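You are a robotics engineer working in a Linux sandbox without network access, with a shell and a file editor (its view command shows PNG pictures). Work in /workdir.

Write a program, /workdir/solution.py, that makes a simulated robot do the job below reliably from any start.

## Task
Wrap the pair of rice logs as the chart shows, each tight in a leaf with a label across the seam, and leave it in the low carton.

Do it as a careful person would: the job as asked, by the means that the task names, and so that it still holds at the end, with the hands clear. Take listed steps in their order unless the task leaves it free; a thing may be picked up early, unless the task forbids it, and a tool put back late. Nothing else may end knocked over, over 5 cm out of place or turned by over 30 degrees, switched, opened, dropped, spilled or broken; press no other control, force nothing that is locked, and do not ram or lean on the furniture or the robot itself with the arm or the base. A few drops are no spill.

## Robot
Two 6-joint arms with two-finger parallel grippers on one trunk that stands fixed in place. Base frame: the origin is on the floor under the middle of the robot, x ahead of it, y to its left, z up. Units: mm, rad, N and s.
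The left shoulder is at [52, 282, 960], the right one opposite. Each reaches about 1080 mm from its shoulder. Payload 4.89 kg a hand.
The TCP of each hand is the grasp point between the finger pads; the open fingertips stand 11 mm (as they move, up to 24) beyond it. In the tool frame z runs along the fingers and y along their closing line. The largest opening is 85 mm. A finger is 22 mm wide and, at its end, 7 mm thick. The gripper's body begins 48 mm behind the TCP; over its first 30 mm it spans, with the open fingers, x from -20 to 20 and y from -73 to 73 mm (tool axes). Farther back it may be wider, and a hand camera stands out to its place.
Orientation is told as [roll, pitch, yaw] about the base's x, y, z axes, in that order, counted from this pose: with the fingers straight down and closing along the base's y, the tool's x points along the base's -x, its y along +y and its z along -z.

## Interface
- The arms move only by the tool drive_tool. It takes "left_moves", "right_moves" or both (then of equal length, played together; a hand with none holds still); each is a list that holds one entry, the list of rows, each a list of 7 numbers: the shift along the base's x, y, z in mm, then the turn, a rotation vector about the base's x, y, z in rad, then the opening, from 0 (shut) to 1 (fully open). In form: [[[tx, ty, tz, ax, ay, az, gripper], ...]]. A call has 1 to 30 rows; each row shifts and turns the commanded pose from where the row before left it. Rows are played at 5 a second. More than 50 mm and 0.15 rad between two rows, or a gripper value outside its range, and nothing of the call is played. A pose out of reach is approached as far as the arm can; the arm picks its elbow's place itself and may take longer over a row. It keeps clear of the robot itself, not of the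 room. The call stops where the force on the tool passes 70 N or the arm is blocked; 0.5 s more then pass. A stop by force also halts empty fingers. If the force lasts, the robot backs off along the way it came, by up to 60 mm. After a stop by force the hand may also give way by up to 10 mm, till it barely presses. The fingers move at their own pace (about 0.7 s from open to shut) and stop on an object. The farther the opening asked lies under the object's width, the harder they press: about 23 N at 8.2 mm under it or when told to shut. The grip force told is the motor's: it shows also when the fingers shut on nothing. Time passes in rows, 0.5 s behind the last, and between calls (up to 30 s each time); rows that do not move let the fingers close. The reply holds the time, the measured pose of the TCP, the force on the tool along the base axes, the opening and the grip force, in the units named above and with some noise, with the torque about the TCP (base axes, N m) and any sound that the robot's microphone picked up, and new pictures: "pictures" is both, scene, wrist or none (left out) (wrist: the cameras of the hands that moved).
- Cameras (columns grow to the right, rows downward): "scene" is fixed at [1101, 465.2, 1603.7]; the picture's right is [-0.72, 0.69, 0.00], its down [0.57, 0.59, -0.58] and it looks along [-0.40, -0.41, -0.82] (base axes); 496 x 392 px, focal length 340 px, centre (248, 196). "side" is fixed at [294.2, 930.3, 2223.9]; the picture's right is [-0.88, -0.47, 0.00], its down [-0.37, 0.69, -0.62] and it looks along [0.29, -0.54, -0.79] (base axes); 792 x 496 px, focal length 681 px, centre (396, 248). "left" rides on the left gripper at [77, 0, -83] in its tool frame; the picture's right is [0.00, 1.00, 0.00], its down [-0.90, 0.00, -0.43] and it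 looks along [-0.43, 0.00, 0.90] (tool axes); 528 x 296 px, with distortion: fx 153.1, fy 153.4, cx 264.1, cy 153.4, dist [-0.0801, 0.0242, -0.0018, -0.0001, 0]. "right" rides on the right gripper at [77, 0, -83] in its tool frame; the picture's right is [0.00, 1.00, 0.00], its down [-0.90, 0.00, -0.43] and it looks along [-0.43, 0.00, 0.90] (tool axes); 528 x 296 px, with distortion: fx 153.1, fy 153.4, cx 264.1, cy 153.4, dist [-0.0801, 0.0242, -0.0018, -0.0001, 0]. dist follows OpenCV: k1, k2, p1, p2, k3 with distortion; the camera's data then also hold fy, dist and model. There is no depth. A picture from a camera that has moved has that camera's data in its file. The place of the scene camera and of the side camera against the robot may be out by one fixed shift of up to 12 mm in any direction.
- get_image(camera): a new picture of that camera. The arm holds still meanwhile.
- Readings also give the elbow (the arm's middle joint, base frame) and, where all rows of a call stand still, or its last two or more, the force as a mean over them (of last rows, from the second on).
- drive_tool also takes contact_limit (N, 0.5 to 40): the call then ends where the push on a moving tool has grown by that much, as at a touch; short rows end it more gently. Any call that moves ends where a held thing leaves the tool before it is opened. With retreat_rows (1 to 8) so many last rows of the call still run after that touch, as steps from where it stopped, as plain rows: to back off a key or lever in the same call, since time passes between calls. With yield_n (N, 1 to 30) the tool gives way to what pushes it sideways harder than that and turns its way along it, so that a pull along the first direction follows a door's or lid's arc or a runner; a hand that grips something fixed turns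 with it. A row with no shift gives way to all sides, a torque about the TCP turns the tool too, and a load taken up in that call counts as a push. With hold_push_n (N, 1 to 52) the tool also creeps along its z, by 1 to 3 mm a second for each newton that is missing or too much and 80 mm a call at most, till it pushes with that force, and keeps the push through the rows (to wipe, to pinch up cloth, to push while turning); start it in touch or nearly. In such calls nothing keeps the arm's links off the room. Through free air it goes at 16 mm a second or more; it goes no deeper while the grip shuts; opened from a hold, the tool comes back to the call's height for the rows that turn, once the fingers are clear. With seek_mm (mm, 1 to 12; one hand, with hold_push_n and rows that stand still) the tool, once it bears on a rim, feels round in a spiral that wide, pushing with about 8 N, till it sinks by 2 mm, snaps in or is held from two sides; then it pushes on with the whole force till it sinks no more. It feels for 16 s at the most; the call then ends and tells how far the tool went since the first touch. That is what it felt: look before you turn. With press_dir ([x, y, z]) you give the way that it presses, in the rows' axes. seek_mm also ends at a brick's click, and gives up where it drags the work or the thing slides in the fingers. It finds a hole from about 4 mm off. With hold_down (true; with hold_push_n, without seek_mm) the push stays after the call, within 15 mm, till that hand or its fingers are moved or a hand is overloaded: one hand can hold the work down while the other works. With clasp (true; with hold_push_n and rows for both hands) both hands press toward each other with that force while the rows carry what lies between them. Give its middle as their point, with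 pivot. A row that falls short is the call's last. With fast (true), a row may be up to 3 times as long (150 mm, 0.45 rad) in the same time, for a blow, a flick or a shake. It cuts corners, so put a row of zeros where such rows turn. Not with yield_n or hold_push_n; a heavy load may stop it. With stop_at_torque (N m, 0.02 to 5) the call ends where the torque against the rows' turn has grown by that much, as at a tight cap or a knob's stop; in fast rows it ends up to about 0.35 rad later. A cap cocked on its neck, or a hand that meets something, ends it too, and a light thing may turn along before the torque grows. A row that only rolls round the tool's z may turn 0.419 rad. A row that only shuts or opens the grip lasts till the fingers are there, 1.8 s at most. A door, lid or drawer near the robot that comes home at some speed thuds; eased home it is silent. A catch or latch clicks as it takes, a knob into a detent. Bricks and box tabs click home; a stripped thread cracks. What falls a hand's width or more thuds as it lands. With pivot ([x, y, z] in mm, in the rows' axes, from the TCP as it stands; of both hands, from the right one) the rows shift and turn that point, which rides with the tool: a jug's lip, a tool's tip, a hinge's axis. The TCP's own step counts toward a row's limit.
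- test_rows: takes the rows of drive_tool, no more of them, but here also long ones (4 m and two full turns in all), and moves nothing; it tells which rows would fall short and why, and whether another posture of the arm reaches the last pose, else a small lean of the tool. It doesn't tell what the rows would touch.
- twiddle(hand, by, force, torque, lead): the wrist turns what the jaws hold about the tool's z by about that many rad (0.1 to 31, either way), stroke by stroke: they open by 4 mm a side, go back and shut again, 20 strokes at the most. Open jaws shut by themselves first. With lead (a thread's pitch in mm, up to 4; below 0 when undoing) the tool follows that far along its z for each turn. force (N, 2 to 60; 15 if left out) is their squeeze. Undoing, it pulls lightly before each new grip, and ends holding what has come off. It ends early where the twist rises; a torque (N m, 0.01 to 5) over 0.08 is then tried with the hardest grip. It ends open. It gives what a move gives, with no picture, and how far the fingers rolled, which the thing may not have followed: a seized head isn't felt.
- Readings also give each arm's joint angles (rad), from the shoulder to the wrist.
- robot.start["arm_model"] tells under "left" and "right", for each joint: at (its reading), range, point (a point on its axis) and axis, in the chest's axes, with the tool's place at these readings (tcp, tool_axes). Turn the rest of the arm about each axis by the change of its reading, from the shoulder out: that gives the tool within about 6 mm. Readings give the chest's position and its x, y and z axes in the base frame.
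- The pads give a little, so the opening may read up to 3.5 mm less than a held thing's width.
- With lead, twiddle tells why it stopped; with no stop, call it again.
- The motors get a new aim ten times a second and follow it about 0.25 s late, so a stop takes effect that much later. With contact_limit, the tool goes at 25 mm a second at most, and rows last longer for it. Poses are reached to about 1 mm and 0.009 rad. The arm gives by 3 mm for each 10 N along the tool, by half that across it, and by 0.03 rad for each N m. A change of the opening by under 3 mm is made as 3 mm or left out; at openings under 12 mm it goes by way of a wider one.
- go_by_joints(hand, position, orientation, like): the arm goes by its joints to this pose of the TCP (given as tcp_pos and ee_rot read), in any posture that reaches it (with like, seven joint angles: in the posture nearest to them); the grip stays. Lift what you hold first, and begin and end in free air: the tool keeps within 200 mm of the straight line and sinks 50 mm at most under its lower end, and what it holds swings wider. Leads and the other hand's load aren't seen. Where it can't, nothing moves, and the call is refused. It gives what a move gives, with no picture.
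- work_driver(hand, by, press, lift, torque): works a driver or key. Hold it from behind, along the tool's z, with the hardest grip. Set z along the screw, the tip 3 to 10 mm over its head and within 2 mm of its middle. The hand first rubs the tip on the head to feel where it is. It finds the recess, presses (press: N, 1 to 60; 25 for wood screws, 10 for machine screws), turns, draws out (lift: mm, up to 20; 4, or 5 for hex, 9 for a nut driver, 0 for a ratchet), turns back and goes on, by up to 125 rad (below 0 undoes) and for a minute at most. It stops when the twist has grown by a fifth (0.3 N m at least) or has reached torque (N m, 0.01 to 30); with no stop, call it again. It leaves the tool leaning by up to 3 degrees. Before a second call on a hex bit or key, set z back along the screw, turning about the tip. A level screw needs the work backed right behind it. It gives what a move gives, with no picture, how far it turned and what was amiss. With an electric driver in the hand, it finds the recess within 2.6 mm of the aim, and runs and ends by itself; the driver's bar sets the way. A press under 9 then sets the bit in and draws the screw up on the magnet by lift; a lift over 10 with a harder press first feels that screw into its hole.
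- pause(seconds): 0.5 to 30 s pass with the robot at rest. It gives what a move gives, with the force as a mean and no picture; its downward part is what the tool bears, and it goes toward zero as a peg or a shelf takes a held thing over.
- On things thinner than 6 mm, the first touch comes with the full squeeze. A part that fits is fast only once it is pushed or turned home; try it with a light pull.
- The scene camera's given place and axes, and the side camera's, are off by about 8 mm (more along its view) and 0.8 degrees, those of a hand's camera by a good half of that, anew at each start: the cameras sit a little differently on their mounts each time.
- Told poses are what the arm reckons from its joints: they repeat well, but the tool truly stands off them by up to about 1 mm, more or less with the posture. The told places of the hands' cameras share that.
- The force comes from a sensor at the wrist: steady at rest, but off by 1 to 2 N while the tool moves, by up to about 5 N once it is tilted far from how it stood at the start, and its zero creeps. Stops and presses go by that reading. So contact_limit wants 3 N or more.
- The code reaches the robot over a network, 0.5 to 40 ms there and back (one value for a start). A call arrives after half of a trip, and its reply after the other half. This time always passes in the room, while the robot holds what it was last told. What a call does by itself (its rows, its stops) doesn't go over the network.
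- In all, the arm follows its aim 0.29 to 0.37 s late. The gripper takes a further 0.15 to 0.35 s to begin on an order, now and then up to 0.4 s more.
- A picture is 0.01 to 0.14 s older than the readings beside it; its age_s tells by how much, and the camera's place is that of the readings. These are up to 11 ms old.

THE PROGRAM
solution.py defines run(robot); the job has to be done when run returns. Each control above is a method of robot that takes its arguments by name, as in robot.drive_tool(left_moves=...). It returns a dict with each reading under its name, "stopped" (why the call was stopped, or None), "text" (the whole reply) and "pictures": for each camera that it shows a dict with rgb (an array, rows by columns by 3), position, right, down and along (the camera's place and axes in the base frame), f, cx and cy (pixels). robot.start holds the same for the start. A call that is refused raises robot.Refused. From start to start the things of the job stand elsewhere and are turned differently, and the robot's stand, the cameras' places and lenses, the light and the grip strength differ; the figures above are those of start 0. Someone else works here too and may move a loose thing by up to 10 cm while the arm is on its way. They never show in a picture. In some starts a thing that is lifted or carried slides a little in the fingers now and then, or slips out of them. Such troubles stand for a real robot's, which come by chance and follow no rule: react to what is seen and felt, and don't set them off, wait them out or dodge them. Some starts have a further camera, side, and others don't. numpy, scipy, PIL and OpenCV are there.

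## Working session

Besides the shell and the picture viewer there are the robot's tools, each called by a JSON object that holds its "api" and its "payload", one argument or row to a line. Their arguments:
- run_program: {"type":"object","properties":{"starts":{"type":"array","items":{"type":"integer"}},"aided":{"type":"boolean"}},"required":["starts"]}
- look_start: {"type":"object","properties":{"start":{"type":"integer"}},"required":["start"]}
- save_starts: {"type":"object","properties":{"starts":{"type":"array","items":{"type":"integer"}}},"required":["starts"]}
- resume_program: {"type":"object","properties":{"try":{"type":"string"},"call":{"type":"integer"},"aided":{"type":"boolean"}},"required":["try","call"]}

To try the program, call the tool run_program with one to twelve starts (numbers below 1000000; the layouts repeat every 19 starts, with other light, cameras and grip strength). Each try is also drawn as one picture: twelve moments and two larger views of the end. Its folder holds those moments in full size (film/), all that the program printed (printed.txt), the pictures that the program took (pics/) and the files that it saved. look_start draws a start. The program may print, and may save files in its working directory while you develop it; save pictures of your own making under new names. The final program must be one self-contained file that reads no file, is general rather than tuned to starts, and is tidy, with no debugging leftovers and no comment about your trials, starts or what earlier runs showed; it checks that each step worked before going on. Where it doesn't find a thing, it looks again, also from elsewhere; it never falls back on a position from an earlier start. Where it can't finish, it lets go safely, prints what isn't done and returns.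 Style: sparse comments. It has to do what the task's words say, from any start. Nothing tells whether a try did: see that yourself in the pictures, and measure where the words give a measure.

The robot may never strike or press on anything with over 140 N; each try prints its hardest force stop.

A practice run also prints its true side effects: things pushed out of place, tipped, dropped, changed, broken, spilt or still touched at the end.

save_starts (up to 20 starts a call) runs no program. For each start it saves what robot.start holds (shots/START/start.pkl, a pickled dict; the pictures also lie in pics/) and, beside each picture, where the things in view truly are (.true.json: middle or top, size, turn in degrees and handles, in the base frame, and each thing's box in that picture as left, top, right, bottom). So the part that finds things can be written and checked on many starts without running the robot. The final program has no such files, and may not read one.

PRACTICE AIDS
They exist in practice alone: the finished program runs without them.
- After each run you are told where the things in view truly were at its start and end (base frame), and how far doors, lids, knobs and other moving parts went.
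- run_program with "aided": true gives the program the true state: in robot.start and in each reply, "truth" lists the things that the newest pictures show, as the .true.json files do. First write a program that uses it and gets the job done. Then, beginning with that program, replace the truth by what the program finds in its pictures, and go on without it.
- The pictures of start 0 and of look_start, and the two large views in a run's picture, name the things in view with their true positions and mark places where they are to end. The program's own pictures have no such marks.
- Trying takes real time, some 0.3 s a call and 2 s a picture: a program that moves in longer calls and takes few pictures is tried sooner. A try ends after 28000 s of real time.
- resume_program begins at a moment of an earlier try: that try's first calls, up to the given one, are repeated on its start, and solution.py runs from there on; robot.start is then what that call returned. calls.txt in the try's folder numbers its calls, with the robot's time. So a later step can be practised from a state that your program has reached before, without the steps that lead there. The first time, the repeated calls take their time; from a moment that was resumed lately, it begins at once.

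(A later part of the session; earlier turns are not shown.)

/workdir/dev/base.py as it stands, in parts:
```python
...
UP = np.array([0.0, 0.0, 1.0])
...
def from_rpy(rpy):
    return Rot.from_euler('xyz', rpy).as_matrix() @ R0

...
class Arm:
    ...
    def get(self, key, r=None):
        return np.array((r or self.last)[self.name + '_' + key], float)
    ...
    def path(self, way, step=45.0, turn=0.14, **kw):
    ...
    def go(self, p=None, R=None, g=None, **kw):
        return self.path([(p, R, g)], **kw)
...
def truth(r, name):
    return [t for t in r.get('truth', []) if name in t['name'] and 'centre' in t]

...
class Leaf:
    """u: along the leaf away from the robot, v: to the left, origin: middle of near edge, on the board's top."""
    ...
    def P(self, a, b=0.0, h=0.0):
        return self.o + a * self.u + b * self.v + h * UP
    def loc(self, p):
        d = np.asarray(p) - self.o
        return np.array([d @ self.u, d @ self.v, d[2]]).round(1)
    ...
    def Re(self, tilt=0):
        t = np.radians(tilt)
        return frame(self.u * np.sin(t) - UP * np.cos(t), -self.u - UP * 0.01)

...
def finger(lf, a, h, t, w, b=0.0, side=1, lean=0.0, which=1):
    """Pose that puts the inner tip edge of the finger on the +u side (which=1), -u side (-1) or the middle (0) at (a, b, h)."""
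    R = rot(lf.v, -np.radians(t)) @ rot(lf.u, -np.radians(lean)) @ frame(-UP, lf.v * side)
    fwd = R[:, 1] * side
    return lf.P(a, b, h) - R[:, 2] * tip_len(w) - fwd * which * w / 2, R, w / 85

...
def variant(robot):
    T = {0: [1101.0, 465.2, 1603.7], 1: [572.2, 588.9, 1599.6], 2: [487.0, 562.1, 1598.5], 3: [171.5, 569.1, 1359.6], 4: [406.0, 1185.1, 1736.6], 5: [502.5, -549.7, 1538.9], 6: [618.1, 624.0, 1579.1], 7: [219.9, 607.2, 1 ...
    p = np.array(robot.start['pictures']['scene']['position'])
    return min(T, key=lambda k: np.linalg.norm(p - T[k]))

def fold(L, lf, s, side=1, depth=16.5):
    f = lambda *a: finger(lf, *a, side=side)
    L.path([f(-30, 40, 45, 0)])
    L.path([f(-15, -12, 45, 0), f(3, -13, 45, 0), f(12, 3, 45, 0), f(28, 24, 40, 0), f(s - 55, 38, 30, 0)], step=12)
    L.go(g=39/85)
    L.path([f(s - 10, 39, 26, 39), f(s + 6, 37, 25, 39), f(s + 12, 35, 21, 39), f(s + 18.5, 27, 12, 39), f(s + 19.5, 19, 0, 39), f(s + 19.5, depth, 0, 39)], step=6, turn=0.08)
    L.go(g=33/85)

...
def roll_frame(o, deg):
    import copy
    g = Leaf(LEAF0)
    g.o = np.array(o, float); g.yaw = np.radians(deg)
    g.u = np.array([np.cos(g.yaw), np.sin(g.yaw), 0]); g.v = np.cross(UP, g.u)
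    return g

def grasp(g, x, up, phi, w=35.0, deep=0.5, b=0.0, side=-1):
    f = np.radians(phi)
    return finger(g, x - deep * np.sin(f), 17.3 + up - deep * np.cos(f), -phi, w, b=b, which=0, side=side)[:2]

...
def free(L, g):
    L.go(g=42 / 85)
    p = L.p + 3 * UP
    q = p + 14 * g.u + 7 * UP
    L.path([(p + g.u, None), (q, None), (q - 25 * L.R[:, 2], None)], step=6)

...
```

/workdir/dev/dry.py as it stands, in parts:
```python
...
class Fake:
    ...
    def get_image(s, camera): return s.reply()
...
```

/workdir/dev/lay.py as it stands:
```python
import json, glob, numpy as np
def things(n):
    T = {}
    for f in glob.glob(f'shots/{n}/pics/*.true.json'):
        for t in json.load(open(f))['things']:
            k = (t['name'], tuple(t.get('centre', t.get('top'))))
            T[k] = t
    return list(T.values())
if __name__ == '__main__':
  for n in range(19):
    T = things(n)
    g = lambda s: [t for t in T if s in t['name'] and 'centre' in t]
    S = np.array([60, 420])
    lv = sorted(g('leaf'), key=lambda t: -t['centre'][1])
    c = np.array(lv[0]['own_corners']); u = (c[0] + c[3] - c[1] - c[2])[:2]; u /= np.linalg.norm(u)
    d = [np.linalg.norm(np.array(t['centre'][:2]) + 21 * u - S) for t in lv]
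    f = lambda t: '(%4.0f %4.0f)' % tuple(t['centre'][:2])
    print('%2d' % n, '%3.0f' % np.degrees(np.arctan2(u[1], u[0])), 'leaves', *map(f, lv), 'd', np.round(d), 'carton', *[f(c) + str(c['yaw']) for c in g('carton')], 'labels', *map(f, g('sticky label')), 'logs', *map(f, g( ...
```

View /workdir/tmp/a.png

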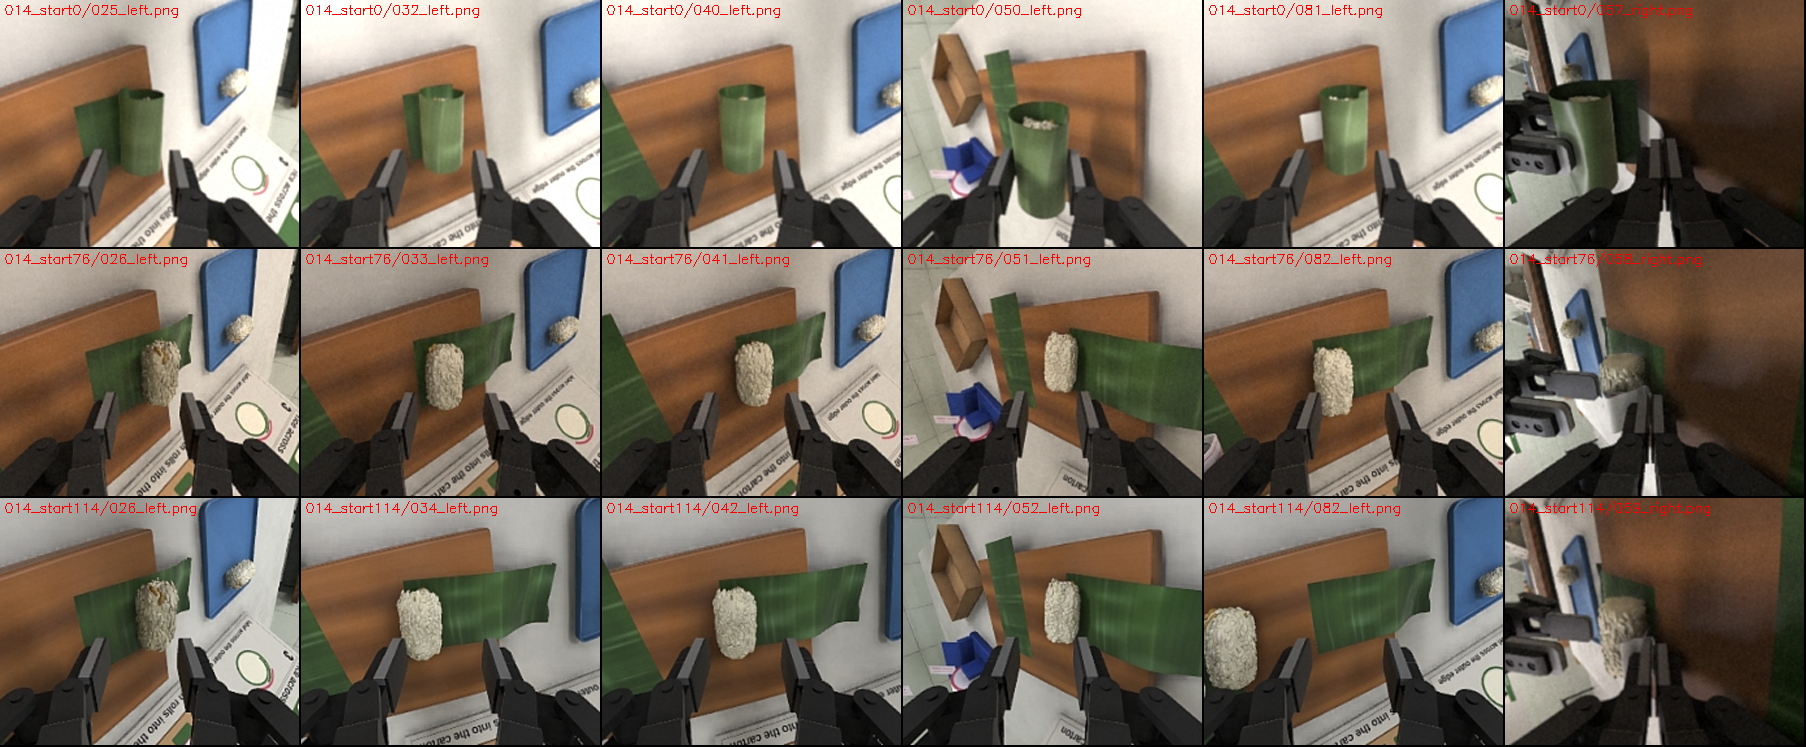

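```bash
cd /workdir; cat >> dev/base.py <<'E'

import builtins
def print(*a, **k):
    with open('log.txt', 'a') as f:
        builtins.print(*a, **k, file=f)

def place(L, xy, lf, s):
    R = from_rpy([0, 0, np.radians(2)])
    L.path([(L.p + 40 * UP, None), ([*xy, 870], R, 70/85), ([*xy, 790], R), ([*xy, 769], R), (None, None)])
    L.go(g=55/85)
    L.path([([*xy, 800], R), ([*xy, 830], R), (lf.P(s + 1, 0, 60), lf.Re()), (lf.P(s + 1, 0, 35), None), (lf.P(s + 1, 0, 28), None), (lf.P(s + 1, 0, 25.5), None)])
    L.go(g=70/85)
    L.go(lf.P(s, 0, 100), step=30)

def push_off(L, g, x, w=40, to=5, side=-1):
    L.go(g=w / 85)
    way = []
    for psi in np.linspace(47, to, 7):
        r = 17.2 + 0.8 * (psi - to) / (47 - to)
        c = x + 18 * np.radians(47 - psi)
        way.append(finger(g, c - r * np.sin(np.radians(psi)), 17.5 + r * np.cos(np.radians(psi)), -43, w, which=-1, side=side))
    L.path(way, step=6)
    L.path([(L.p + 6 * UP, None), (L.p + 6 * UP - 35 * L.R[:, 2], None)], step=12)
    return c

def line(robot, cam, g, tag=''):
    r = robot.get_image(camera=cam)
    f = lambda c, d: '(%.0f/%.0f h%.0f b%.0f)' % (g.loc(c)[0], g.loc(d)[0], (g.loc(c)[2] + g.loc(d)[2]) / 2, (g.loc(c)[1] + g.loc(d)[1]) / 2)
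    near = lambda name: [t for t in sorted(truth(r, name), key=lambda t: np.linalg.norm(np.array(t['centre']) - g.P(20)))[:1] if np.linalg.norm(np.array(t['centre']) - g.o) < 150]
    s = ''
    for t in near('leaf'):
        c = t['own_corners']
        s += ' in' + f(c[1], c[2]) + ' out' + f(c[0], c[3]) + ' top %.0f' % (t['top_z'] - 765)
    for t in near('log'):
        s += ' log(%.0f %.0f h%.0f)' % tuple(g.loc(t['centre'])) + ' box %.0f' % (t['foot_top_z'][1] - t['foot_top_z'][0])
    for t in near('sticky label'):
        c = t['own_corners']
        s += ' label' + f(c[0], c[1]) + f(c[2], c[3])
    print('%-8s' % tag, s)
    return r

def st(a):
    print('[Fz%.0f w%.1f g%.0f]' % (a.get('ft_force')[2], a.get('gripper_width'), a.get('gripper_force')), end=' ')
E
cat > dev/out.sh <<'E'
#!/bin/bash
for d in $(ls -d runs/$1_start* | sort -V); do echo "== $d"; cat $d/printed.txt; cat $(find $d -name log.txt) </dev/null; done
E
cat > dev/e13.py <<'E'
def run(robot):
    k = variant(robot)
    s = {0: 108, 1: 114, 2: 120, 4: 108, 5: 114, 6: 120}[k]
    L = Arm(robot, 'left')
    leaves = [Leaf(t) for t in sorted(truth(robot.start, 'leaf'), key=lambda t: -t['centre'][1])]
    for i, (lf, xy) in enumerate(zip(leaves, ((785, 368), (855, 371)))):
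        push = (i + k // 3) % 2
        print('s', s, 'push', push)
        place(L, xy, lf, s)
        fold(L, lf, s, side=-1); st(L)
        g = roll_frame(lf.P(s), np.degrees(lf.yaw))
        line(robot, 'left', g, 'gripped')
        g = roll_frame(lf.P(80, 20), -105)
        L.path([(L.p + 30 * UP + 10 * lf.u, None), (L.p + 90 * UP + 10 * lf.u, None)], step=15)
        L.path([grasp(g, 85, 90, 0)], turn=0.149)
        line(robot, 'left', g, 'air')
        L.path([grasp(g, *w) for w in ((85, 72, 0), (62, 66, 0), (44, 58, 0), (27, 44, 0), (15, 28, 8), (6, 19, 28), (0, 14, 50))], step=8, turn=0.1)
        line(robot, 'left', g, 'swung')
        L.path([grasp(g, -2, 7, 48), grasp(g, -3, 2.7, 45), grasp(g, -5, -0.5, 43)], step=2)
        line(robot, 'left', g, 'down')
        L.path([grasp(g, -22, -0.5, 43)], step=3); st(L)
        line(robot, 'left', g, 'drawn')
        if push:
            push_off(L, g, -21)
        else:
            free(L, g)
        line(robot, 'left', g, 'free')
E
cat dev/base.py dev/e13.py > solution.py; python3 dev/dry.py 0; cat log.txt | head -5; rm -f log.txt
```

```text
s 108 push 0
[Fz0 w85.1 g0] gripped  
air      
swung    
down     
```

{"api": "run_program", "payload": {
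  "starts": [0,19,38,76,95,114],
  "aided": true
}}

```text
start 0: the program ran to its end; ended at 85 s after 47 calls; force stops 0; side effects: none; picture: runs/015_start0/film.png
truly, at the start (base frame, mm): low carton top [732.0, -216.0, 744.0], turned -65.0 degrees; long banana leaf middle [794.0, 118.0, 765.0], its own corners [[879.0, 146.0, 765.0], [714.0, 159.0, 765.0], [709.0, 89.0, 765.0], [874.0, 77.0, 765.0]], 100% lying open; long banana leaf middle [785.0, -2.0, 765.0], its own corners [[870.0, 27.0, 765.0], [705.0, 39.0, 765.0], [700.0, -30.0, 765.0], [865.0, -43.0, 765.0]], 100% lying open; sticky rice log middle [785.0, 368.0, 760.0], turned 2.0 degrees; sticky rice log middle [855.0, 371.0, 760.0], turned 2.0 degrees; sticky label middle [892.0, -253.0, 834.0], its own corners [[871.0, -263.0, 858.0], [896.0, -276.0, 858.0], [913.0, -243.0, 809.0], [888.0, -230.0, 809.0]], 73% lying open; sticky label middle [941.0, -277.0, 834.0], its own corners [[920.0, -288.0, 858.0], [945.0, -300.0, 858.0], [961.0, -267.0, 809.0], [936.0, -254.0, 809.0]], 70% lying open; small blue tray middle [820.0, 370.0, 745.0], turned -88.0 degrees; wrapping board middle [817.0, 56.0, 752.0], turned -94.0 degrees; low carton middle [732.0, -216.0, 760.0], turned -65.0 degrees; wrapping chart middle [1075.0, 243.0, 873.0], turned -90.0 degrees
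truly, at the end (base frame, mm): low carton top [732.0, -216.0, 744.0], turned -65.0 degrees; long banana leaf middle [798.0, 149.0, 777.0], its own corners [[827.0, 103.0, 765.0], [830.0, 153.0, 766.0], [762.0, 168.0, 765.0], [758.0, 116.0, 765.0]], 44% lying open; long banana leaf middle [799.0, 70.0, 772.0], its own corners [[815.0, -17.0, 765.0], [848.0, 136.0, 800.0], [780.0, 151.0, 798.0], [747.0, -2.0, 765.0]], 99% lying open; sticky rice log middle [798.0, 156.0, 782.0], turned -104.0 degrees; sticky rice log middle [792.0, 50.0, 782.0], turned -104.0 degrees; sticky label middle [892.0, -253.0, 834.0], its own corners [[871.0, -263.0, 858.0], [896.0, -276.0, 858.0], [913.0, -243.0, 809.0], [888.0, -230.0, 809.0]], 73% lying open; sticky label middle [941.0, -277.0, 834.0], its own corners [[920.0, -288.0, 858.0], [945.0, -300.0, 858.0], [961.0, -267.0, 809.0], [936.0, -254.0, 809.0]], 70% lying open; wrapping board middle [817.0, 56.0, 752.0], turned -94.0 degrees; low carton middle [732.0, -216.0, 760.0], turned -65.0 degrees; label holder middle [947.0, -204.0, 791.0], turned -27.0 degrees; wrapping chart middle [1075.0, 243.0, 873.0], turned -90.0 degrees; small blue tray middle [820.0, 370.0, 745.0], turned -88.0 degrees

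start 19: the program ran to its end; ended at 87 s after 47 calls; force stops 0; side effects: none; picture: runs/015_start19/film.png
truly, at the start (base frame, mm): low carton top [732.0, -216.0, 744.0], turned -65.0 degrees; long banana leaf middle [794.0, 118.0, 765.0], its own corners [[879.0, 146.0, 765.0], [714.0, 159.0, 765.0], [709.0, 89.0, 765.0], [874.0, 77.0, 765.0]], 100% lying open; long banana leaf middle [785.0, -2.0, 765.0], its own corners [[870.0, 27.0, 765.0], [705.0, 39.0, 765.0], [700.0, -30.0, 765.0], [865.0, -43.0, 765.0]], 100% lying open; sticky rice log middle [785.0, 368.0, 760.0], turned 2.0 degrees; sticky rice log middle [855.0, 371.0, 760.0], turned 2.0 degrees; sticky label middle [892.0, -253.0, 834.0], its own corners [[871.0, -263.0, 858.0], [896.0, -276.0, 858.0], [913.0, -243.0, 809.0], [888.0, -230.0, 809.0]], 73% lying open; sticky label middle [941.0, -277.0, 834.0], its own corners [[920.0, -288.0, 858.0], [945.0, -300.0, 858.0], [961.0, -267.0, 809.0], [936.0, -254.0, 809.0]], 70% lying open; low carton middle [732.0, -216.0, 760.0], turned -65.0 degrees; small blue tray middle [820.0, 370.0, 745.0], turned -88.0 degrees; wrapping board middle [817.0, 56.0, 752.0], turned -94.0 degrees; label holder middle [947.0, -204.0, 791.0], turned -27.0 degrees
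truly, at the end (base frame, mm): low carton top [732.0, -216.0, 744.0], turned -65.0 degrees; long banana leaf middle [797.0, 149.0, 777.0], its own corners [[820.0, 102.0, 765.0], [831.0, 148.0, 766.0], [764.0, 166.0, 766.0], [753.0, 121.0, 765.0]], 43% lying open; long banana leaf middle [799.0, 68.0, 774.0], its own corners [[816.0, -18.0, 765.0], [849.0, 134.0, 802.0], [781.0, 149.0, 798.0], [747.0, -3.0, 765.0]], 98% lying open; sticky rice log middle [798.0, 155.0, 782.0], turned -106.0 degrees; sticky rice log middle [792.0, 47.0, 782.0], turned -105.0 degrees; sticky label middle [892.0, -253.0, 834.0], its own corners [[871.0, -263.0, 858.0], [896.0, -276.0, 858.0], [913.0, -243.0, 809.0], [888.0, -230.0, 809.0]], 73% lying open; sticky label middle [941.0, -277.0, 834.0], its own corners [[920.0, -288.0, 858.0], [945.0, -300.0, 858.0], [961.0, -267.0, 809.0], [936.0, -254.0, 809.0]], 70% lying open; wrapping board middle [817.0, 56.0, 752.0], turned -94.0 degrees; low carton middle [732.0, -216.0, 760.0], turned -65.0 degrees; label holder middle [947.0, -204.0, 791.0], turned -27.0 degrees; wrapping chart middle [1075.0, 243.0, 873.0], turned -90.0 degrees; small blue tray middle [820.0, 369.0, 745.0], turned -88.0 degrees

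start 38: the program ran to its end; ended at 87 s after 47 calls; force stops 0; side effects: none; picture: runs/015_start38/film.png
truly, at the start (base frame, mm): low carton top [732.0, -216.0, 744.0], turned -65.0 degrees; long banana leaf middle [794.0, 118.0, 765.0], its own corners [[879.0, 146.0, 765.0], [714.0, 159.0, 765.0], [709.0, 89.0, 765.0], [874.0, 77.0, 765.0]], 100% lying open; long banana leaf middle [785.0, -2.0, 765.0], its own corners [[870.0, 27.0, 765.0], [705.0, 39.0, 765.0], [700.0, -30.0, 765.0], [865.0, -43.0, 765.0]], 100% lying open; sticky rice log middle [785.0, 368.0, 760.0], turned 2.0 degrees; sticky rice log middle [855.0, 371.0, 760.0], turned 2.0 degrees; sticky label middle [892.0, -253.0, 834.0], its own corners [[871.0, -263.0, 858.0], [896.0, -276.0, 858.0], [913.0, -243.0, 809.0], [888.0, -230.0, 809.0]], 73% lying open; sticky label middle [941.0, -277.0, 834.0], its own corners [[920.0, -288.0, 858.0], [945.0, -300.0, 858.0], [961.0, -267.0, 809.0], [936.0, -254.0, 809.0]], 70% lying open; small blue tray middle [820.0, 370.0, 745.0], turned -88.0 degrees; low carton middle [732.0, -216.0, 760.0], turned -65.0 degrees; wrapping board middle [817.0, 56.0, 752.0], turned -94.0 degrees
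truly, at the end (base frame, mm): low carton top [732.0, -216.0, 744.0], turned -65.0 degrees; long banana leaf middle [796.0, 149.0, 777.0], its own corners [[824.0, 104.0, 765.0], [828.0, 151.0, 766.0], [760.0, 169.0, 765.0], [755.0, 120.0, 765.0]], 43% lying open; long banana leaf middle [800.0, 66.0, 775.0], its own corners [[814.0, -20.0, 765.0], [853.0, 133.0, 799.0], [785.0, 150.0, 800.0], [746.0, -3.0, 765.0]], 100% lying open; sticky rice log middle [797.0, 155.0, 783.0], turned -106.0 degrees; sticky rice log middle [793.0, 47.0, 782.0], turned -106.0 degrees; sticky label middle [892.0, -253.0, 834.0], its own corners [[871.0, -263.0, 858.0], [896.0, -276.0, 858.0], [913.0, -243.0, 809.0], [888.0, -230.0, 809.0]], 73% lying open; sticky label middle [941.0, -277.0, 834.0], its own corners [[920.0, -288.0, 858.0], [945.0, -300.0, 858.0], [961.0, -267.0, 809.0], [936.0, -254.0, 809.0]], 70% lying open; wrapping board middle [817.0, 56.0, 752.0], turned -94.0 degrees; low carton middle [732.0, -216.0, 760.0], turned -65.0 degrees; label holder middle [947.0, -204.0, 791.0], turned -27.0 degrees; wrapping chart middle [1075.0, 243.0, 873.0], turned -90.0 degrees; small blue tray middle [820.0, 370.0, 745.0], turned -88.0 degrees

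start 76: the program ran to its end; ended at 88 s after 47 calls; force stops 0; side effects: none; picture: runs/015_start76/film.png
truly, at the start (base frame, mm): low carton top [732.0, -216.0, 744.0], turned -65.0 degrees; long banana leaf middle [794.0, 118.0, 765.0], its own corners [[879.0, 146.0, 765.0], [714.0, 159.0, 765.0], [709.0, 89.0, 765.0], [874.0, 77.0, 765.0]], 100% lying open; long banana leaf middle [785.0, -2.0, 765.0], its own corners [[870.0, 27.0, 765.0], [705.0, 39.0, 765.0], [700.0, -30.0, 765.0], [865.0, -43.0, 765.0]], 100% lying open; sticky rice log middle [785.0, 368.0, 760.0], turned 2.0 degrees; sticky rice log middle [855.0, 371.0, 760.0], turned 2.0 degrees; sticky label middle [892.0, -253.0, 834.0], its own corners [[871.0, -263.0, 858.0], [896.0, -276.0, 858.0], [913.0, -243.0, 809.0], [888.0, -230.0, 809.0]], 73% lying open; sticky label middle [941.0, -277.0, 834.0], its own corners [[920.0, -288.0, 858.0], [945.0, -300.0, 858.0], [961.0, -267.0, 809.0], [936.0, -254.0, 809.0]], 70% lying open; low carton middle [732.0, -216.0, 760.0], turned -65.0 degrees; label holder middle [947.0, -204.0, 791.0], turned -27.0 degrees; wrapping board middle [817.0, 56.0, 752.0], turned -94.0 degrees
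truly, at the end (base frame, mm): low carton top [732.0, -216.0, 744.0], turned -65.0 degrees; long banana leaf middle [753.0, 83.0, 765.0], its own corners [[739.0, -6.0, 765.0], [826.0, 133.0, 765.0], [768.0, 171.0, 765.0], [679.0, 32.0, 762.0]], 100% lying open; long banana leaf middle [795.0, 49.0, 782.0], its own corners [[812.0, -29.0, 765.0], [842.0, 93.0, 831.0], [773.0, 105.0, 835.0], [744.0, -13.0, 766.0]], 78% lying open; sticky rice log middle [764.0, 102.0, 782.0], turned 55.0 degrees; sticky rice log middle [792.0, 47.0, 782.0], turned -104.0 degrees; sticky label middle [892.0, -253.0, 834.0], its own corners [[871.0, -263.0, 858.0], [896.0, -276.0, 858.0], [913.0, -243.0, 809.0], [888.0, -230.0, 809.0]], 73% lying open; sticky label middle [941.0, -277.0, 834.0], its own corners [[920.0, -288.0, 858.0], [945.0, -300.0, 858.0], [961.0, -267.0, 809.0], [936.0, -254.0, 809.0]], 70% lying open; wrapping board middle [817.0, 56.0, 752.0], turned -94.0 degrees; low carton middle [732.0, -216.0, 760.0], turned -65.0 degrees; label holder middle [947.0, -204.0, 791.0], turned -27.0 degrees; wrapping chart middle [1075.0, 243.0, 873.0], turned -90.0 degrees; small blue tray middle [820.0, 370.0, 745.0], turned -88.0 degrees

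start 95: the program ran to its end; ended at 90 s after 47 calls; force stops 0; side effects: none; picture: runs/015_start95/film.png
truly, at the start (base frame, mm): low carton top [732.0, -216.0, 744.0], turned -65.0 degrees; long banana leaf middle [794.0, 118.0, 765.0], its own corners [[879.0, 146.0, 765.0], [714.0, 159.0, 765.0], [709.0, 89.0, 765.0], [874.0, 77.0, 765.0]], 100% lying open; long banana leaf middle [785.0, -2.0, 765.0], its own corners [[870.0, 27.0, 765.0], [705.0, 39.0, 765.0], [700.0, -30.0, 765.0], [865.0, -43.0, 765.0]], 100% lying open; sticky rice log middle [785.0, 368.0, 760.0], turned 2.0 degrees; sticky rice log middle [855.0, 371.0, 760.0], turned 2.0 degrees; sticky label middle [892.0, -253.0, 834.0], its own corners [[871.0, -263.0, 858.0], [896.0, -276.0, 858.0], [913.0, -243.0, 809.0], [888.0, -230.0, 809.0]], 73% lying open; sticky label middle [941.0, -277.0, 834.0], its own corners [[920.0, -288.0, 858.0], [945.0, -300.0, 858.0], [961.0, -267.0, 809.0], [936.0, -254.0, 809.0]], 70% lying open; low carton middle [732.0, -216.0, 760.0], turned -65.0 degrees
truly, at the end (base frame, mm): low carton top [732.0, -216.0, 744.0], turned -65.0 degrees; long banana leaf middle [794.0, 138.0, 778.0], its own corners [[824.0, 104.0, 765.0], [829.0, 148.0, 774.0], [763.0, 166.0, 774.0], [756.0, 120.0, 766.0]], 32% lying open; long banana leaf middle [788.0, 28.0, 777.0], its own corners [[813.0, -18.0, 765.0], [822.0, 30.0, 766.0], [754.0, 48.0, 766.0], [746.0, -1.0, 765.0]], 43% lying open; sticky rice log middle [793.0, 140.0, 783.0], turned 75.0 degrees; sticky rice log middle [788.0, 34.0, 782.0], turned -106.0 degrees; sticky label middle [892.0, -253.0, 834.0], its own corners [[871.0, -263.0, 858.0], [896.0, -276.0, 858.0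], [913.0, -243.0, 809.0], [888.0, -230.0, 809.0]], 73% lying open; sticky label middle [941.0, -277.0, 834.0], its own corners [[920.0, -288.0, 858.0], [945.0, -300.0, 858.0], [961.0, -267.0, 809.0], [936.0, -254.0, 809.0]], 70% lying open; wrapping board middle [817.0, 56.0, 752.0], turned -94.0 degrees; low carton middle [732.0, -216.0, 760.0], turned -65.0 degrees; label holder middle [947.0, -204.0, 791.0], turned -27.0 degrees; wrapping chart middle [1075.0, 243.0, 873.0], turned -90.0 degrees; small blue tray middle [820.0, 370.0, 745.0], turned -88.0 degrees

start 114: the program ran to its end; ended at 85 s after 47 calls; force stops 0; side effects: none; picture: runs/015_start114/film.png
truly, at the start (base frame, mm): low carton top [732.0, -216.0, 744.0], turned -65.0 degrees; long banana leaf middle [794.0, 118.0, 765.0], its own corners [[879.0, 146.0, 765.0], [714.0, 159.0, 765.0], [709.0, 89.0, 765.0], [874.0, 77.0, 765.0]], 100% lying open; long banana leaf middle [785.0, -2.0, 765.0], its own corners [[870.0, 27.0, 765.0], [705.0, 39.0, 765.0], [700.0, -30.0, 765.0], [865.0, -43.0, 765.0]], 100% lying open; sticky rice log middle [785.0, 368.0, 760.0], turned 2.0 degrees; sticky rice log middle [855.0, 371.0, 760.0], turned 2.0 degrees; sticky label middle [892.0, -253.0, 834.0], its own corners [[871.0, -263.0, 858.0], [896.0, -276.0, 858.0], [913.0, -243.0, 809.0], [888.0, -230.0, 809.0]], 73% lying open; sticky label middle [941.0, -277.0, 834.0], its own corners [[920.0, -288.0, 858.0], [945.0, -300.0, 858.0], [961.0, -267.0, 809.0], [936.0, -254.0, 809.0]], 70% lying open; low carton middle [732.0, -216.0, 760.0], turned -65.0 degrees; wrapping board middle [817.0, 56.0, 752.0], turned -94.0 degrees; label holder middle [947.0, -204.0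, 791.0], turned -27.0 degrees; small blue tray middle [820.0, 370.0, 745.0], turned -88.0 degrees
truly, at the end (base frame, mm): low carton top [732.0, -216.0, 744.0], turned -65.0 degrees; long banana leaf middle [802.0, 115.0, 766.0], its own corners [[887.0, 144.0, 765.0], [722.0, 156.0, 766.0], [717.0, 86.0, 765.0], [882.0, 74.0, 765.0]], 100% lying open; long banana leaf middle [790.0, -13.0, 766.0], its own corners [[874.0, 18.0, 765.0], [710.0, 26.0, 766.0], [706.0, -44.0, 765.0], [871.0, -52.0, 765.0]], 100% lying open; sticky rice log middle [785.0, 368.0, 760.0], turned 2.0 degrees; sticky rice log middle [855.0, 370.0, 760.0], turned 2.0 degrees; sticky label middle [892.0, -253.0, 834.0], its own corners [[871.0, -263.0, 858.0], [896.0, -276.0, 858.0], [913.0, -243.0, 809.0], [888.0, -230.0, 809.0]], 73% lying open; sticky label middle [941.0, -277.0, 834.0], its own corners [[920.0, -288.0, 858.0], [945.0, -300.0, 858.0], [961.0, -267.0, 809.0], [936.0, -254.0, 809.0]], 70% lying open; wrapping board middle [817.0, 56.0, 752.0], turned -94.0 degrees; low carton middle [732.0, -216.0, 760.0], turned -65.0 degrees; label holder middle [947.0, -204.0, 791.0], turned -27.0 degrees; wrapping chart middle [1075.0, 243.0, 873.0], turned -90.0 degrees; small blue tray middle [820.0, 369.0, 745.0], turned -88.0 degrees
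```

```bash
cd /workdir; dev/out.sh 015
```

```text
== runs/015_start0
s 108 push 0
[Fz0 w34.6 g4] gripped   in(20/20 h2 b0) out(57/58 h0 b0) top 35 log(1 0 h17) box 34
air       in(102/108 h93 b-3) out(63/67 h16 b5) top 125 log(84 -1 h108) box 33
swung     in(-1/5 h6 b-2) out(38/43 h0 b6) top 52 log(-1 -0 h32) box 47
down      in(-9/-5 h0 b-3) out(35/40 h0 b7) top 37 log(-6 1 h18) box 46
[Fz2 w35.3 g5] drawn     in(-24/-21 h0 b-3) out(25/29 h0 b7) top 37 log(-22 -0 h18) box 46
free      in(-24/-21 h0 b-3) out(25/29 h0 b7) top 36 log(-19 0 h17) box 47
s 108 push 1
[Fz0 w34.6 g4] gripped   in(19/20 h2 b0) out(57/57 h0 b-0) top 35 log(1 1 h17) box 33
air       in(102/106 h92 b-4) out(62/67 h16 b4) top 125 log(83 -2 h107) box 34
swung     in(-1/4 h4 b-2) out(38/42 h0 b5) top 51 log(-2 -0 h31) box 47
down      in(-9/-6 h0 b-3) out(37/40 h0 b5) top 37 log(-7 -0 h18) box 46
[Fz1 w35.3 g5] drawn     in(-25/-21 h0 b-3) out(26/29 h1 b5) top 37 log(-22 -1 h18) box 46
free      in(-130/-127 h34 b-3) out(26/29 h0 b5) top 35 log(-33 -0 h17) box 33
== runs/015_start19
s 114 push 0
[Fz0 w34.8 g8] gripped   in(23/24 h1 b1) out(51/52 h0 b0) top 35 log(-0 1 h17) box 34
air       in(106/108 h92 b-1) out(77/78 h20 b1) top 126 log(86 0 h108) box 33
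swung     in(1/3 h4 b-1) out(39/38 h0 b1) top 52 log(1 0 h32) box 47
down      in(-6/-7 h1 b-0) out(35/34 h0 b1) top 38 log(-4 1 h18) box 46
[Fz1 w35.5 g9] drawn     in(-18/-18 h1 b-0) out(28/27 h0 b1) top 38 log(-21 1 h18) box 46
free      in(-20/-20 h1 b-0) out(28/27 h0 b1) top 36 log(-18 1 h17) box 47
s 114 push 1
[Fz0 w34.8 g5] gripped   in(21/20 h1 b-1) out(51/51 h0 b-0) top 35 log(-1 -1 h17) box 34
air       in(106/110 h92 b-2) out(81/85 h20 b6) top 126 log(86 -0 h108) box 34
swung     in(0/7 h4 b-2) out(37/41 h0 b6) top 52 log(1 1 h31) box 47
down      in(-6/-3 h0 b-2) out(36/39 h0 b6) top 38 log(-3 0 h18) box 46
[Fz1 w35.2 g10] drawn     in(-22/-20 h0 b-2) out(28/30 h0 b5) top 38 log(-19 0 h18) box 46
free      in(-128/-125 h35 b-2) out(27/30 h0 b5) top 37 log(-30 0 h17) box 33
== runs/015_start38
s 120 push 0
[Fz3 w35.2 g7] gripped   in(28/26 h1 b-2) out(45/46 h0 b0) top 35 log(1 0 h17) box 34
air       in(106/107 h90 b-5) out(81/86 h22 b6) top 125 log(85 -1 h107) box 33
swung     in(-2/4 h2 b-4) out(29/31 h0 b3) top 52 log(-0 0 h31) box 47
down      in(-9/-6 h0 b-4) out(27/29 h0 b4) top 38 log(-4 0 h18) box 46
[Fz4 w35.6 g7] drawn     in(-22/-21 h0 b-4) out(25/27 h0 b4) top 38 log(-21 -0 h18) box 46
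free      in(-22/-22 h0 b-5) out(25/27 h0 b4) top 36 log(-18 -0 h18) box 47
s 120 push 1
[Fz3 w34.8 g5] gripped   in(19/20 h2 b-2) out(45/46 h0 b0) top 35 log(1 -0 h17) box 33
air       in(104/106 h94 b-3) out(75/78 h17 b6) top 126 log(85 0 h108) box 34
swung     in(1/5 h6 b-3) out(41/43 h0 b3) top 51 log(0 0 h31) box 47
down      in(-5/-4 h0 b-2) out(40/39 h0 b3) top 37 log(-4 1 h18) box 46
[Fz4 w35.6 g6] drawn     in(-22/-20 h0 b-2) out(29/30 h0 b4) top 37 log(-20 1 h18) box 46
free      in(-129/-127 h34 b2) out(29/30 h0 b4) top 35 log(-30 2 h17) box 34
== runs/015_start76
s 108 push 1
[Fz-0 w34.8 g6] gripped   in(20/23 h1 b2) out(57/58 h0 b0) top 35 log(-0 0 h17) box 34
air       in(104/107 h92 b-2) out(62/66 h18 b1) top 126 log(84 -1 h108) box 34
swung     in(-2/3 h4 b-1) out(38/39 h0 b2) top 52 log(-1 -0 h32) box 47
down      in(-8/-7 h1 b-2) out(37/38 h0 b2) top 38 log(-5 -0 h18) box 46
[Fz2 w35.2 g7] drawn     in(-25/-24 h1 b-1) out(25/26 h0 b2) top 38 log(-23 -1 h18) box 46
free      in(-25/-24 h1 b-1) out(25/26 h0 b2) top 37 log(-19 -1 h17) box 47
s 108 push 0
[Fz0 w34.8 g6] gripped   in(18/19 h13 b-2) out(57/58 h0 b1) top 35 log(-0 2 h17) box 33
air       in(-122/-143 h0 b-21) out(34/14 h-3 b-70) top 6 log(-76 -41 h17) box 46
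SHORT left [779.3   1.6 810.9] [779.    3.7 816.3]
swung     in(10/14 h17 b-5) out(53/55 h0 b4) top 53 log(-1 0 h33) box 46
SHORT left [781.1   8.3 798.4] [781.2  10.  803.6]
down      in(8/11 h4 b-4) out(54/56 h0 b4) top 38 log(-5 -0 h19) box 45
SHORT left [785.5  24.7 798.4] [785.5  26.6 803.7]
[Fz-0 w35.2 g7] drawn     in(-9/-6 h4 b-5) out(38/41 h0 b5) top 38 log(-21 -0 h19) box 45
SHORT left [785.5  24.7 798.4] [785.5  26.6 803.8]
SHORT left [777.4  -5.3 826.7] [777.1  -3.8 832.4]
free      in(-87/-81 h68 b2) out(38/41 h0 b5) top 70 log(-30 0 h17) box 34
== runs/015_start95
s 114 push 1
[Fz2 w35.1 g7] gripped   in(25/25 h1 b-0) out(51/52 h0 b0) top 35 log(-0 1 h17) box 33
air       in(105/108 h90 b-2) out(76/77 h20 b3) top 125 log(86 0 h108) box 33
swung     in(-2/3 h2 b-2) out(35/37 h0 b4) top 51 log(-0 0 h31) box 47
down      in(-7/-7 h0 b-2) out(31/33 h0 b5) top 39 log(-4 0 h18) box 46
[Fz0 w35.1 g9] drawn     in(-21/-21 h0 b-2) out(25/27 h0 b4) top 38 log(-21 -0 h18) box 46
free      in(-19/-19 h9 b-2) out(25/27 h0 b4) top 36 log(-2 -0 h18) box 34
s 114 push 0
[Fz0 w34.7 g7] gripped   in(22/22 h1 b-0) out(51/51 h0 b-0) top 35 log(-0 -1 h17) box 34
air       in(108/111 h92 b-2) out(79/82 h18 b3) top 126 log(86 -0 h108) box 33
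swung     in(0/6 h4 b-0) out(37/37 h0 b3) top 52 log(1 1 h32) box 47
down      in(-6/-5 h0 b-1) out(35/35 h0 b3) top 38 log(-4 0 h18) box 46
[Fz0 w35.1 g8] drawn     in(-22/-22 h1 b-2) out(28/28 h0 b3) top 38 log(-20 -0 h18) box 46
free      in(-21/-21 h1 b-1) out(28/28 h0 b3) top 36 log(-16 0 h17) box 47
== runs/015_start114
s 120 push 0
STOP left stopped in row 1 (left hand): the held thing left the tool; the commanded pose is now the measured one
[Fz0 w33.5 g0] gripped   in(50/52 h2 b1) out(54/54 h0 b-1) top 20
air       in(-1/67 h0 b-66) out(-32/38 h0 b96) top 1
swung     in(-1/67 h0 b-66) out(-32/38 h0 b96) top 1
down      in(-1/67 h0 b-66) out(-32/38 h0 b96) top 1
[Fz1 w33.5 g0] drawn     in(-1/67 h0 b-66) out(-32/38 h0 b96) top 1
free      in(1/70 h0 b-66) out(-30/39 h0 b96) top 2
s 120 push 1
STOP left stopped in row 1 (left hand): the held thing left the tool; the commanded pose is now the measured one
[Fz1 w32.8 g0] gripped   in(51/53 h2 b0) out(53/53 h0 b-0) top 20
air       in(-2/68 h0 b-68) out(-32/37 h0 b95) top 2
swung     in(-2/68 h0 b-68) out(-32/37 h0 b95) top 2
down      in(-2/67 h0 b-68) out(-32/37 h0 b95) top 2
[Fz1 w32.8 g0] drawn     in(-2/68 h0 b-68) out(-32/37 h0 b95) top 2
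free      in(12/80 h0 b-66) out(-23/45 h0 b95) top 2
```

```bash
cd /workdir; cat >> dev/base.py <<'E'

def strength(L):
    L.go(g=0); f = float(L.get('gripper_force'))
    L.slope = f / 8.2
    print('full grip', f)

def place(L, xy, lf, s):
    R = from_rpy([0, 0, np.radians(2)])
    L.path([(L.p + 40 * UP, None), ([*xy, 870], R, 70/85), ([*xy, 790], R), ([*xy, 769], R), (None, None)])
    L.go(g=(56.8 - 4.5 / L.slope - 1) / 85); st(L)
    L.path([([*xy, 800], R), ([*xy, 830], R), (lf.P(s + 1, 0, 60), lf.Re()), (lf.P(s + 1, 0, 35), None), (lf.P(s + 1, 0, 28), None), (lf.P(s + 1, 0, 25.5), None)]); st(L)
    L.go(g=70/85)
    L.go(lf.P(s, 0, 100), step=30)

def fold(L, lf, s, t=45, deep=-1.5, side=-1):
    f = lambda *a: finger(lf, *a, side=side)
    L.path([f(-30, 40, 45, 0)])
    L.path([f(-15, -12, 45, 0), f(3, -13, 45, 0), f(12, 3, 45, 0), f(28, 24, 40, 0), f(s - 55, 38, 30, 0)], step=12)
    L.go(g=39/85)
    c, n = np.cos(np.radians(t)), np.sin(np.radians(t))
    L.path([f(s - 10, 40, 28, 39), f(s + 1, 39, 36, 39), f(s + 8, 37.5, t - 3, 39), f(s + 21 * c + deep * n, 17 + 21 * n - deep * c, t, 39)], step=6, turn=0.08)
    L.go(g=(35 - 5.5 / L.slope) / 85)
E
cat > dev/e14.py <<'E'
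def run(robot):
    k = variant(robot)
    s = {0: 98, 1: 104, 2: 110, 4: 98, 5: 104, 6: 110}[k]
    L = Arm(robot, 'left')
    strength(L)
    leaves = [Leaf(t) for t in sorted(truth(robot.start, 'leaf'), key=lambda t: -t['centre'][1])]
    for i, (lf, xy) in enumerate(zip(leaves, ((785, 368), (855, 371)))):
        t, deep = ((45, -1.5), (41, 0))[(i + k // 3) % 2]
        print('s', s, 't', t)
        place(L, xy, lf, s)
        fold(L, lf, s, t, deep); st(L)
        g = roll_frame(lf.P(s), np.degrees(lf.yaw))
        line(robot, 'left', g, 'gripped')
        g = roll_frame(lf.P(80, 20 - 20 * i), -105)
        G = lambda *a: grasp(g, *a, deep=deep)
        L.path([(L.p + 30 * UP + 10 * lf.u, None), (L.p + 90 * UP + 10 * lf.u, None)], step=15)
        L.path([G(85, 90, 0)], turn=0.149)
        line(robot, 'left', g, 'air')
        L.path([G(*w) for w in ((85, 72, 0), (62, 66, 0), (44, 58, 0), (27, 44, 3), (15, 30, 15), (6, 20, 35), (0, 14, 52))], step=8, turn=0.1)
        line(robot, 'left', g, 'swung')
        L.path([G(-2, 7, 50), G(-3, 2.7, 47), G(-5, 0, 45)], step=2)
        L.path([G(-22, 0, 45)], step=3); st(L)
        line(robot, 'left', g, 'drawn')
        free(L, g)
        line(robot, 'left', g, 'free')
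E
cat dev/base.py dev/e14.py > solution.py; python3 dev/dry.py 0; rm -f log.txt
```

```text
(no output)
```

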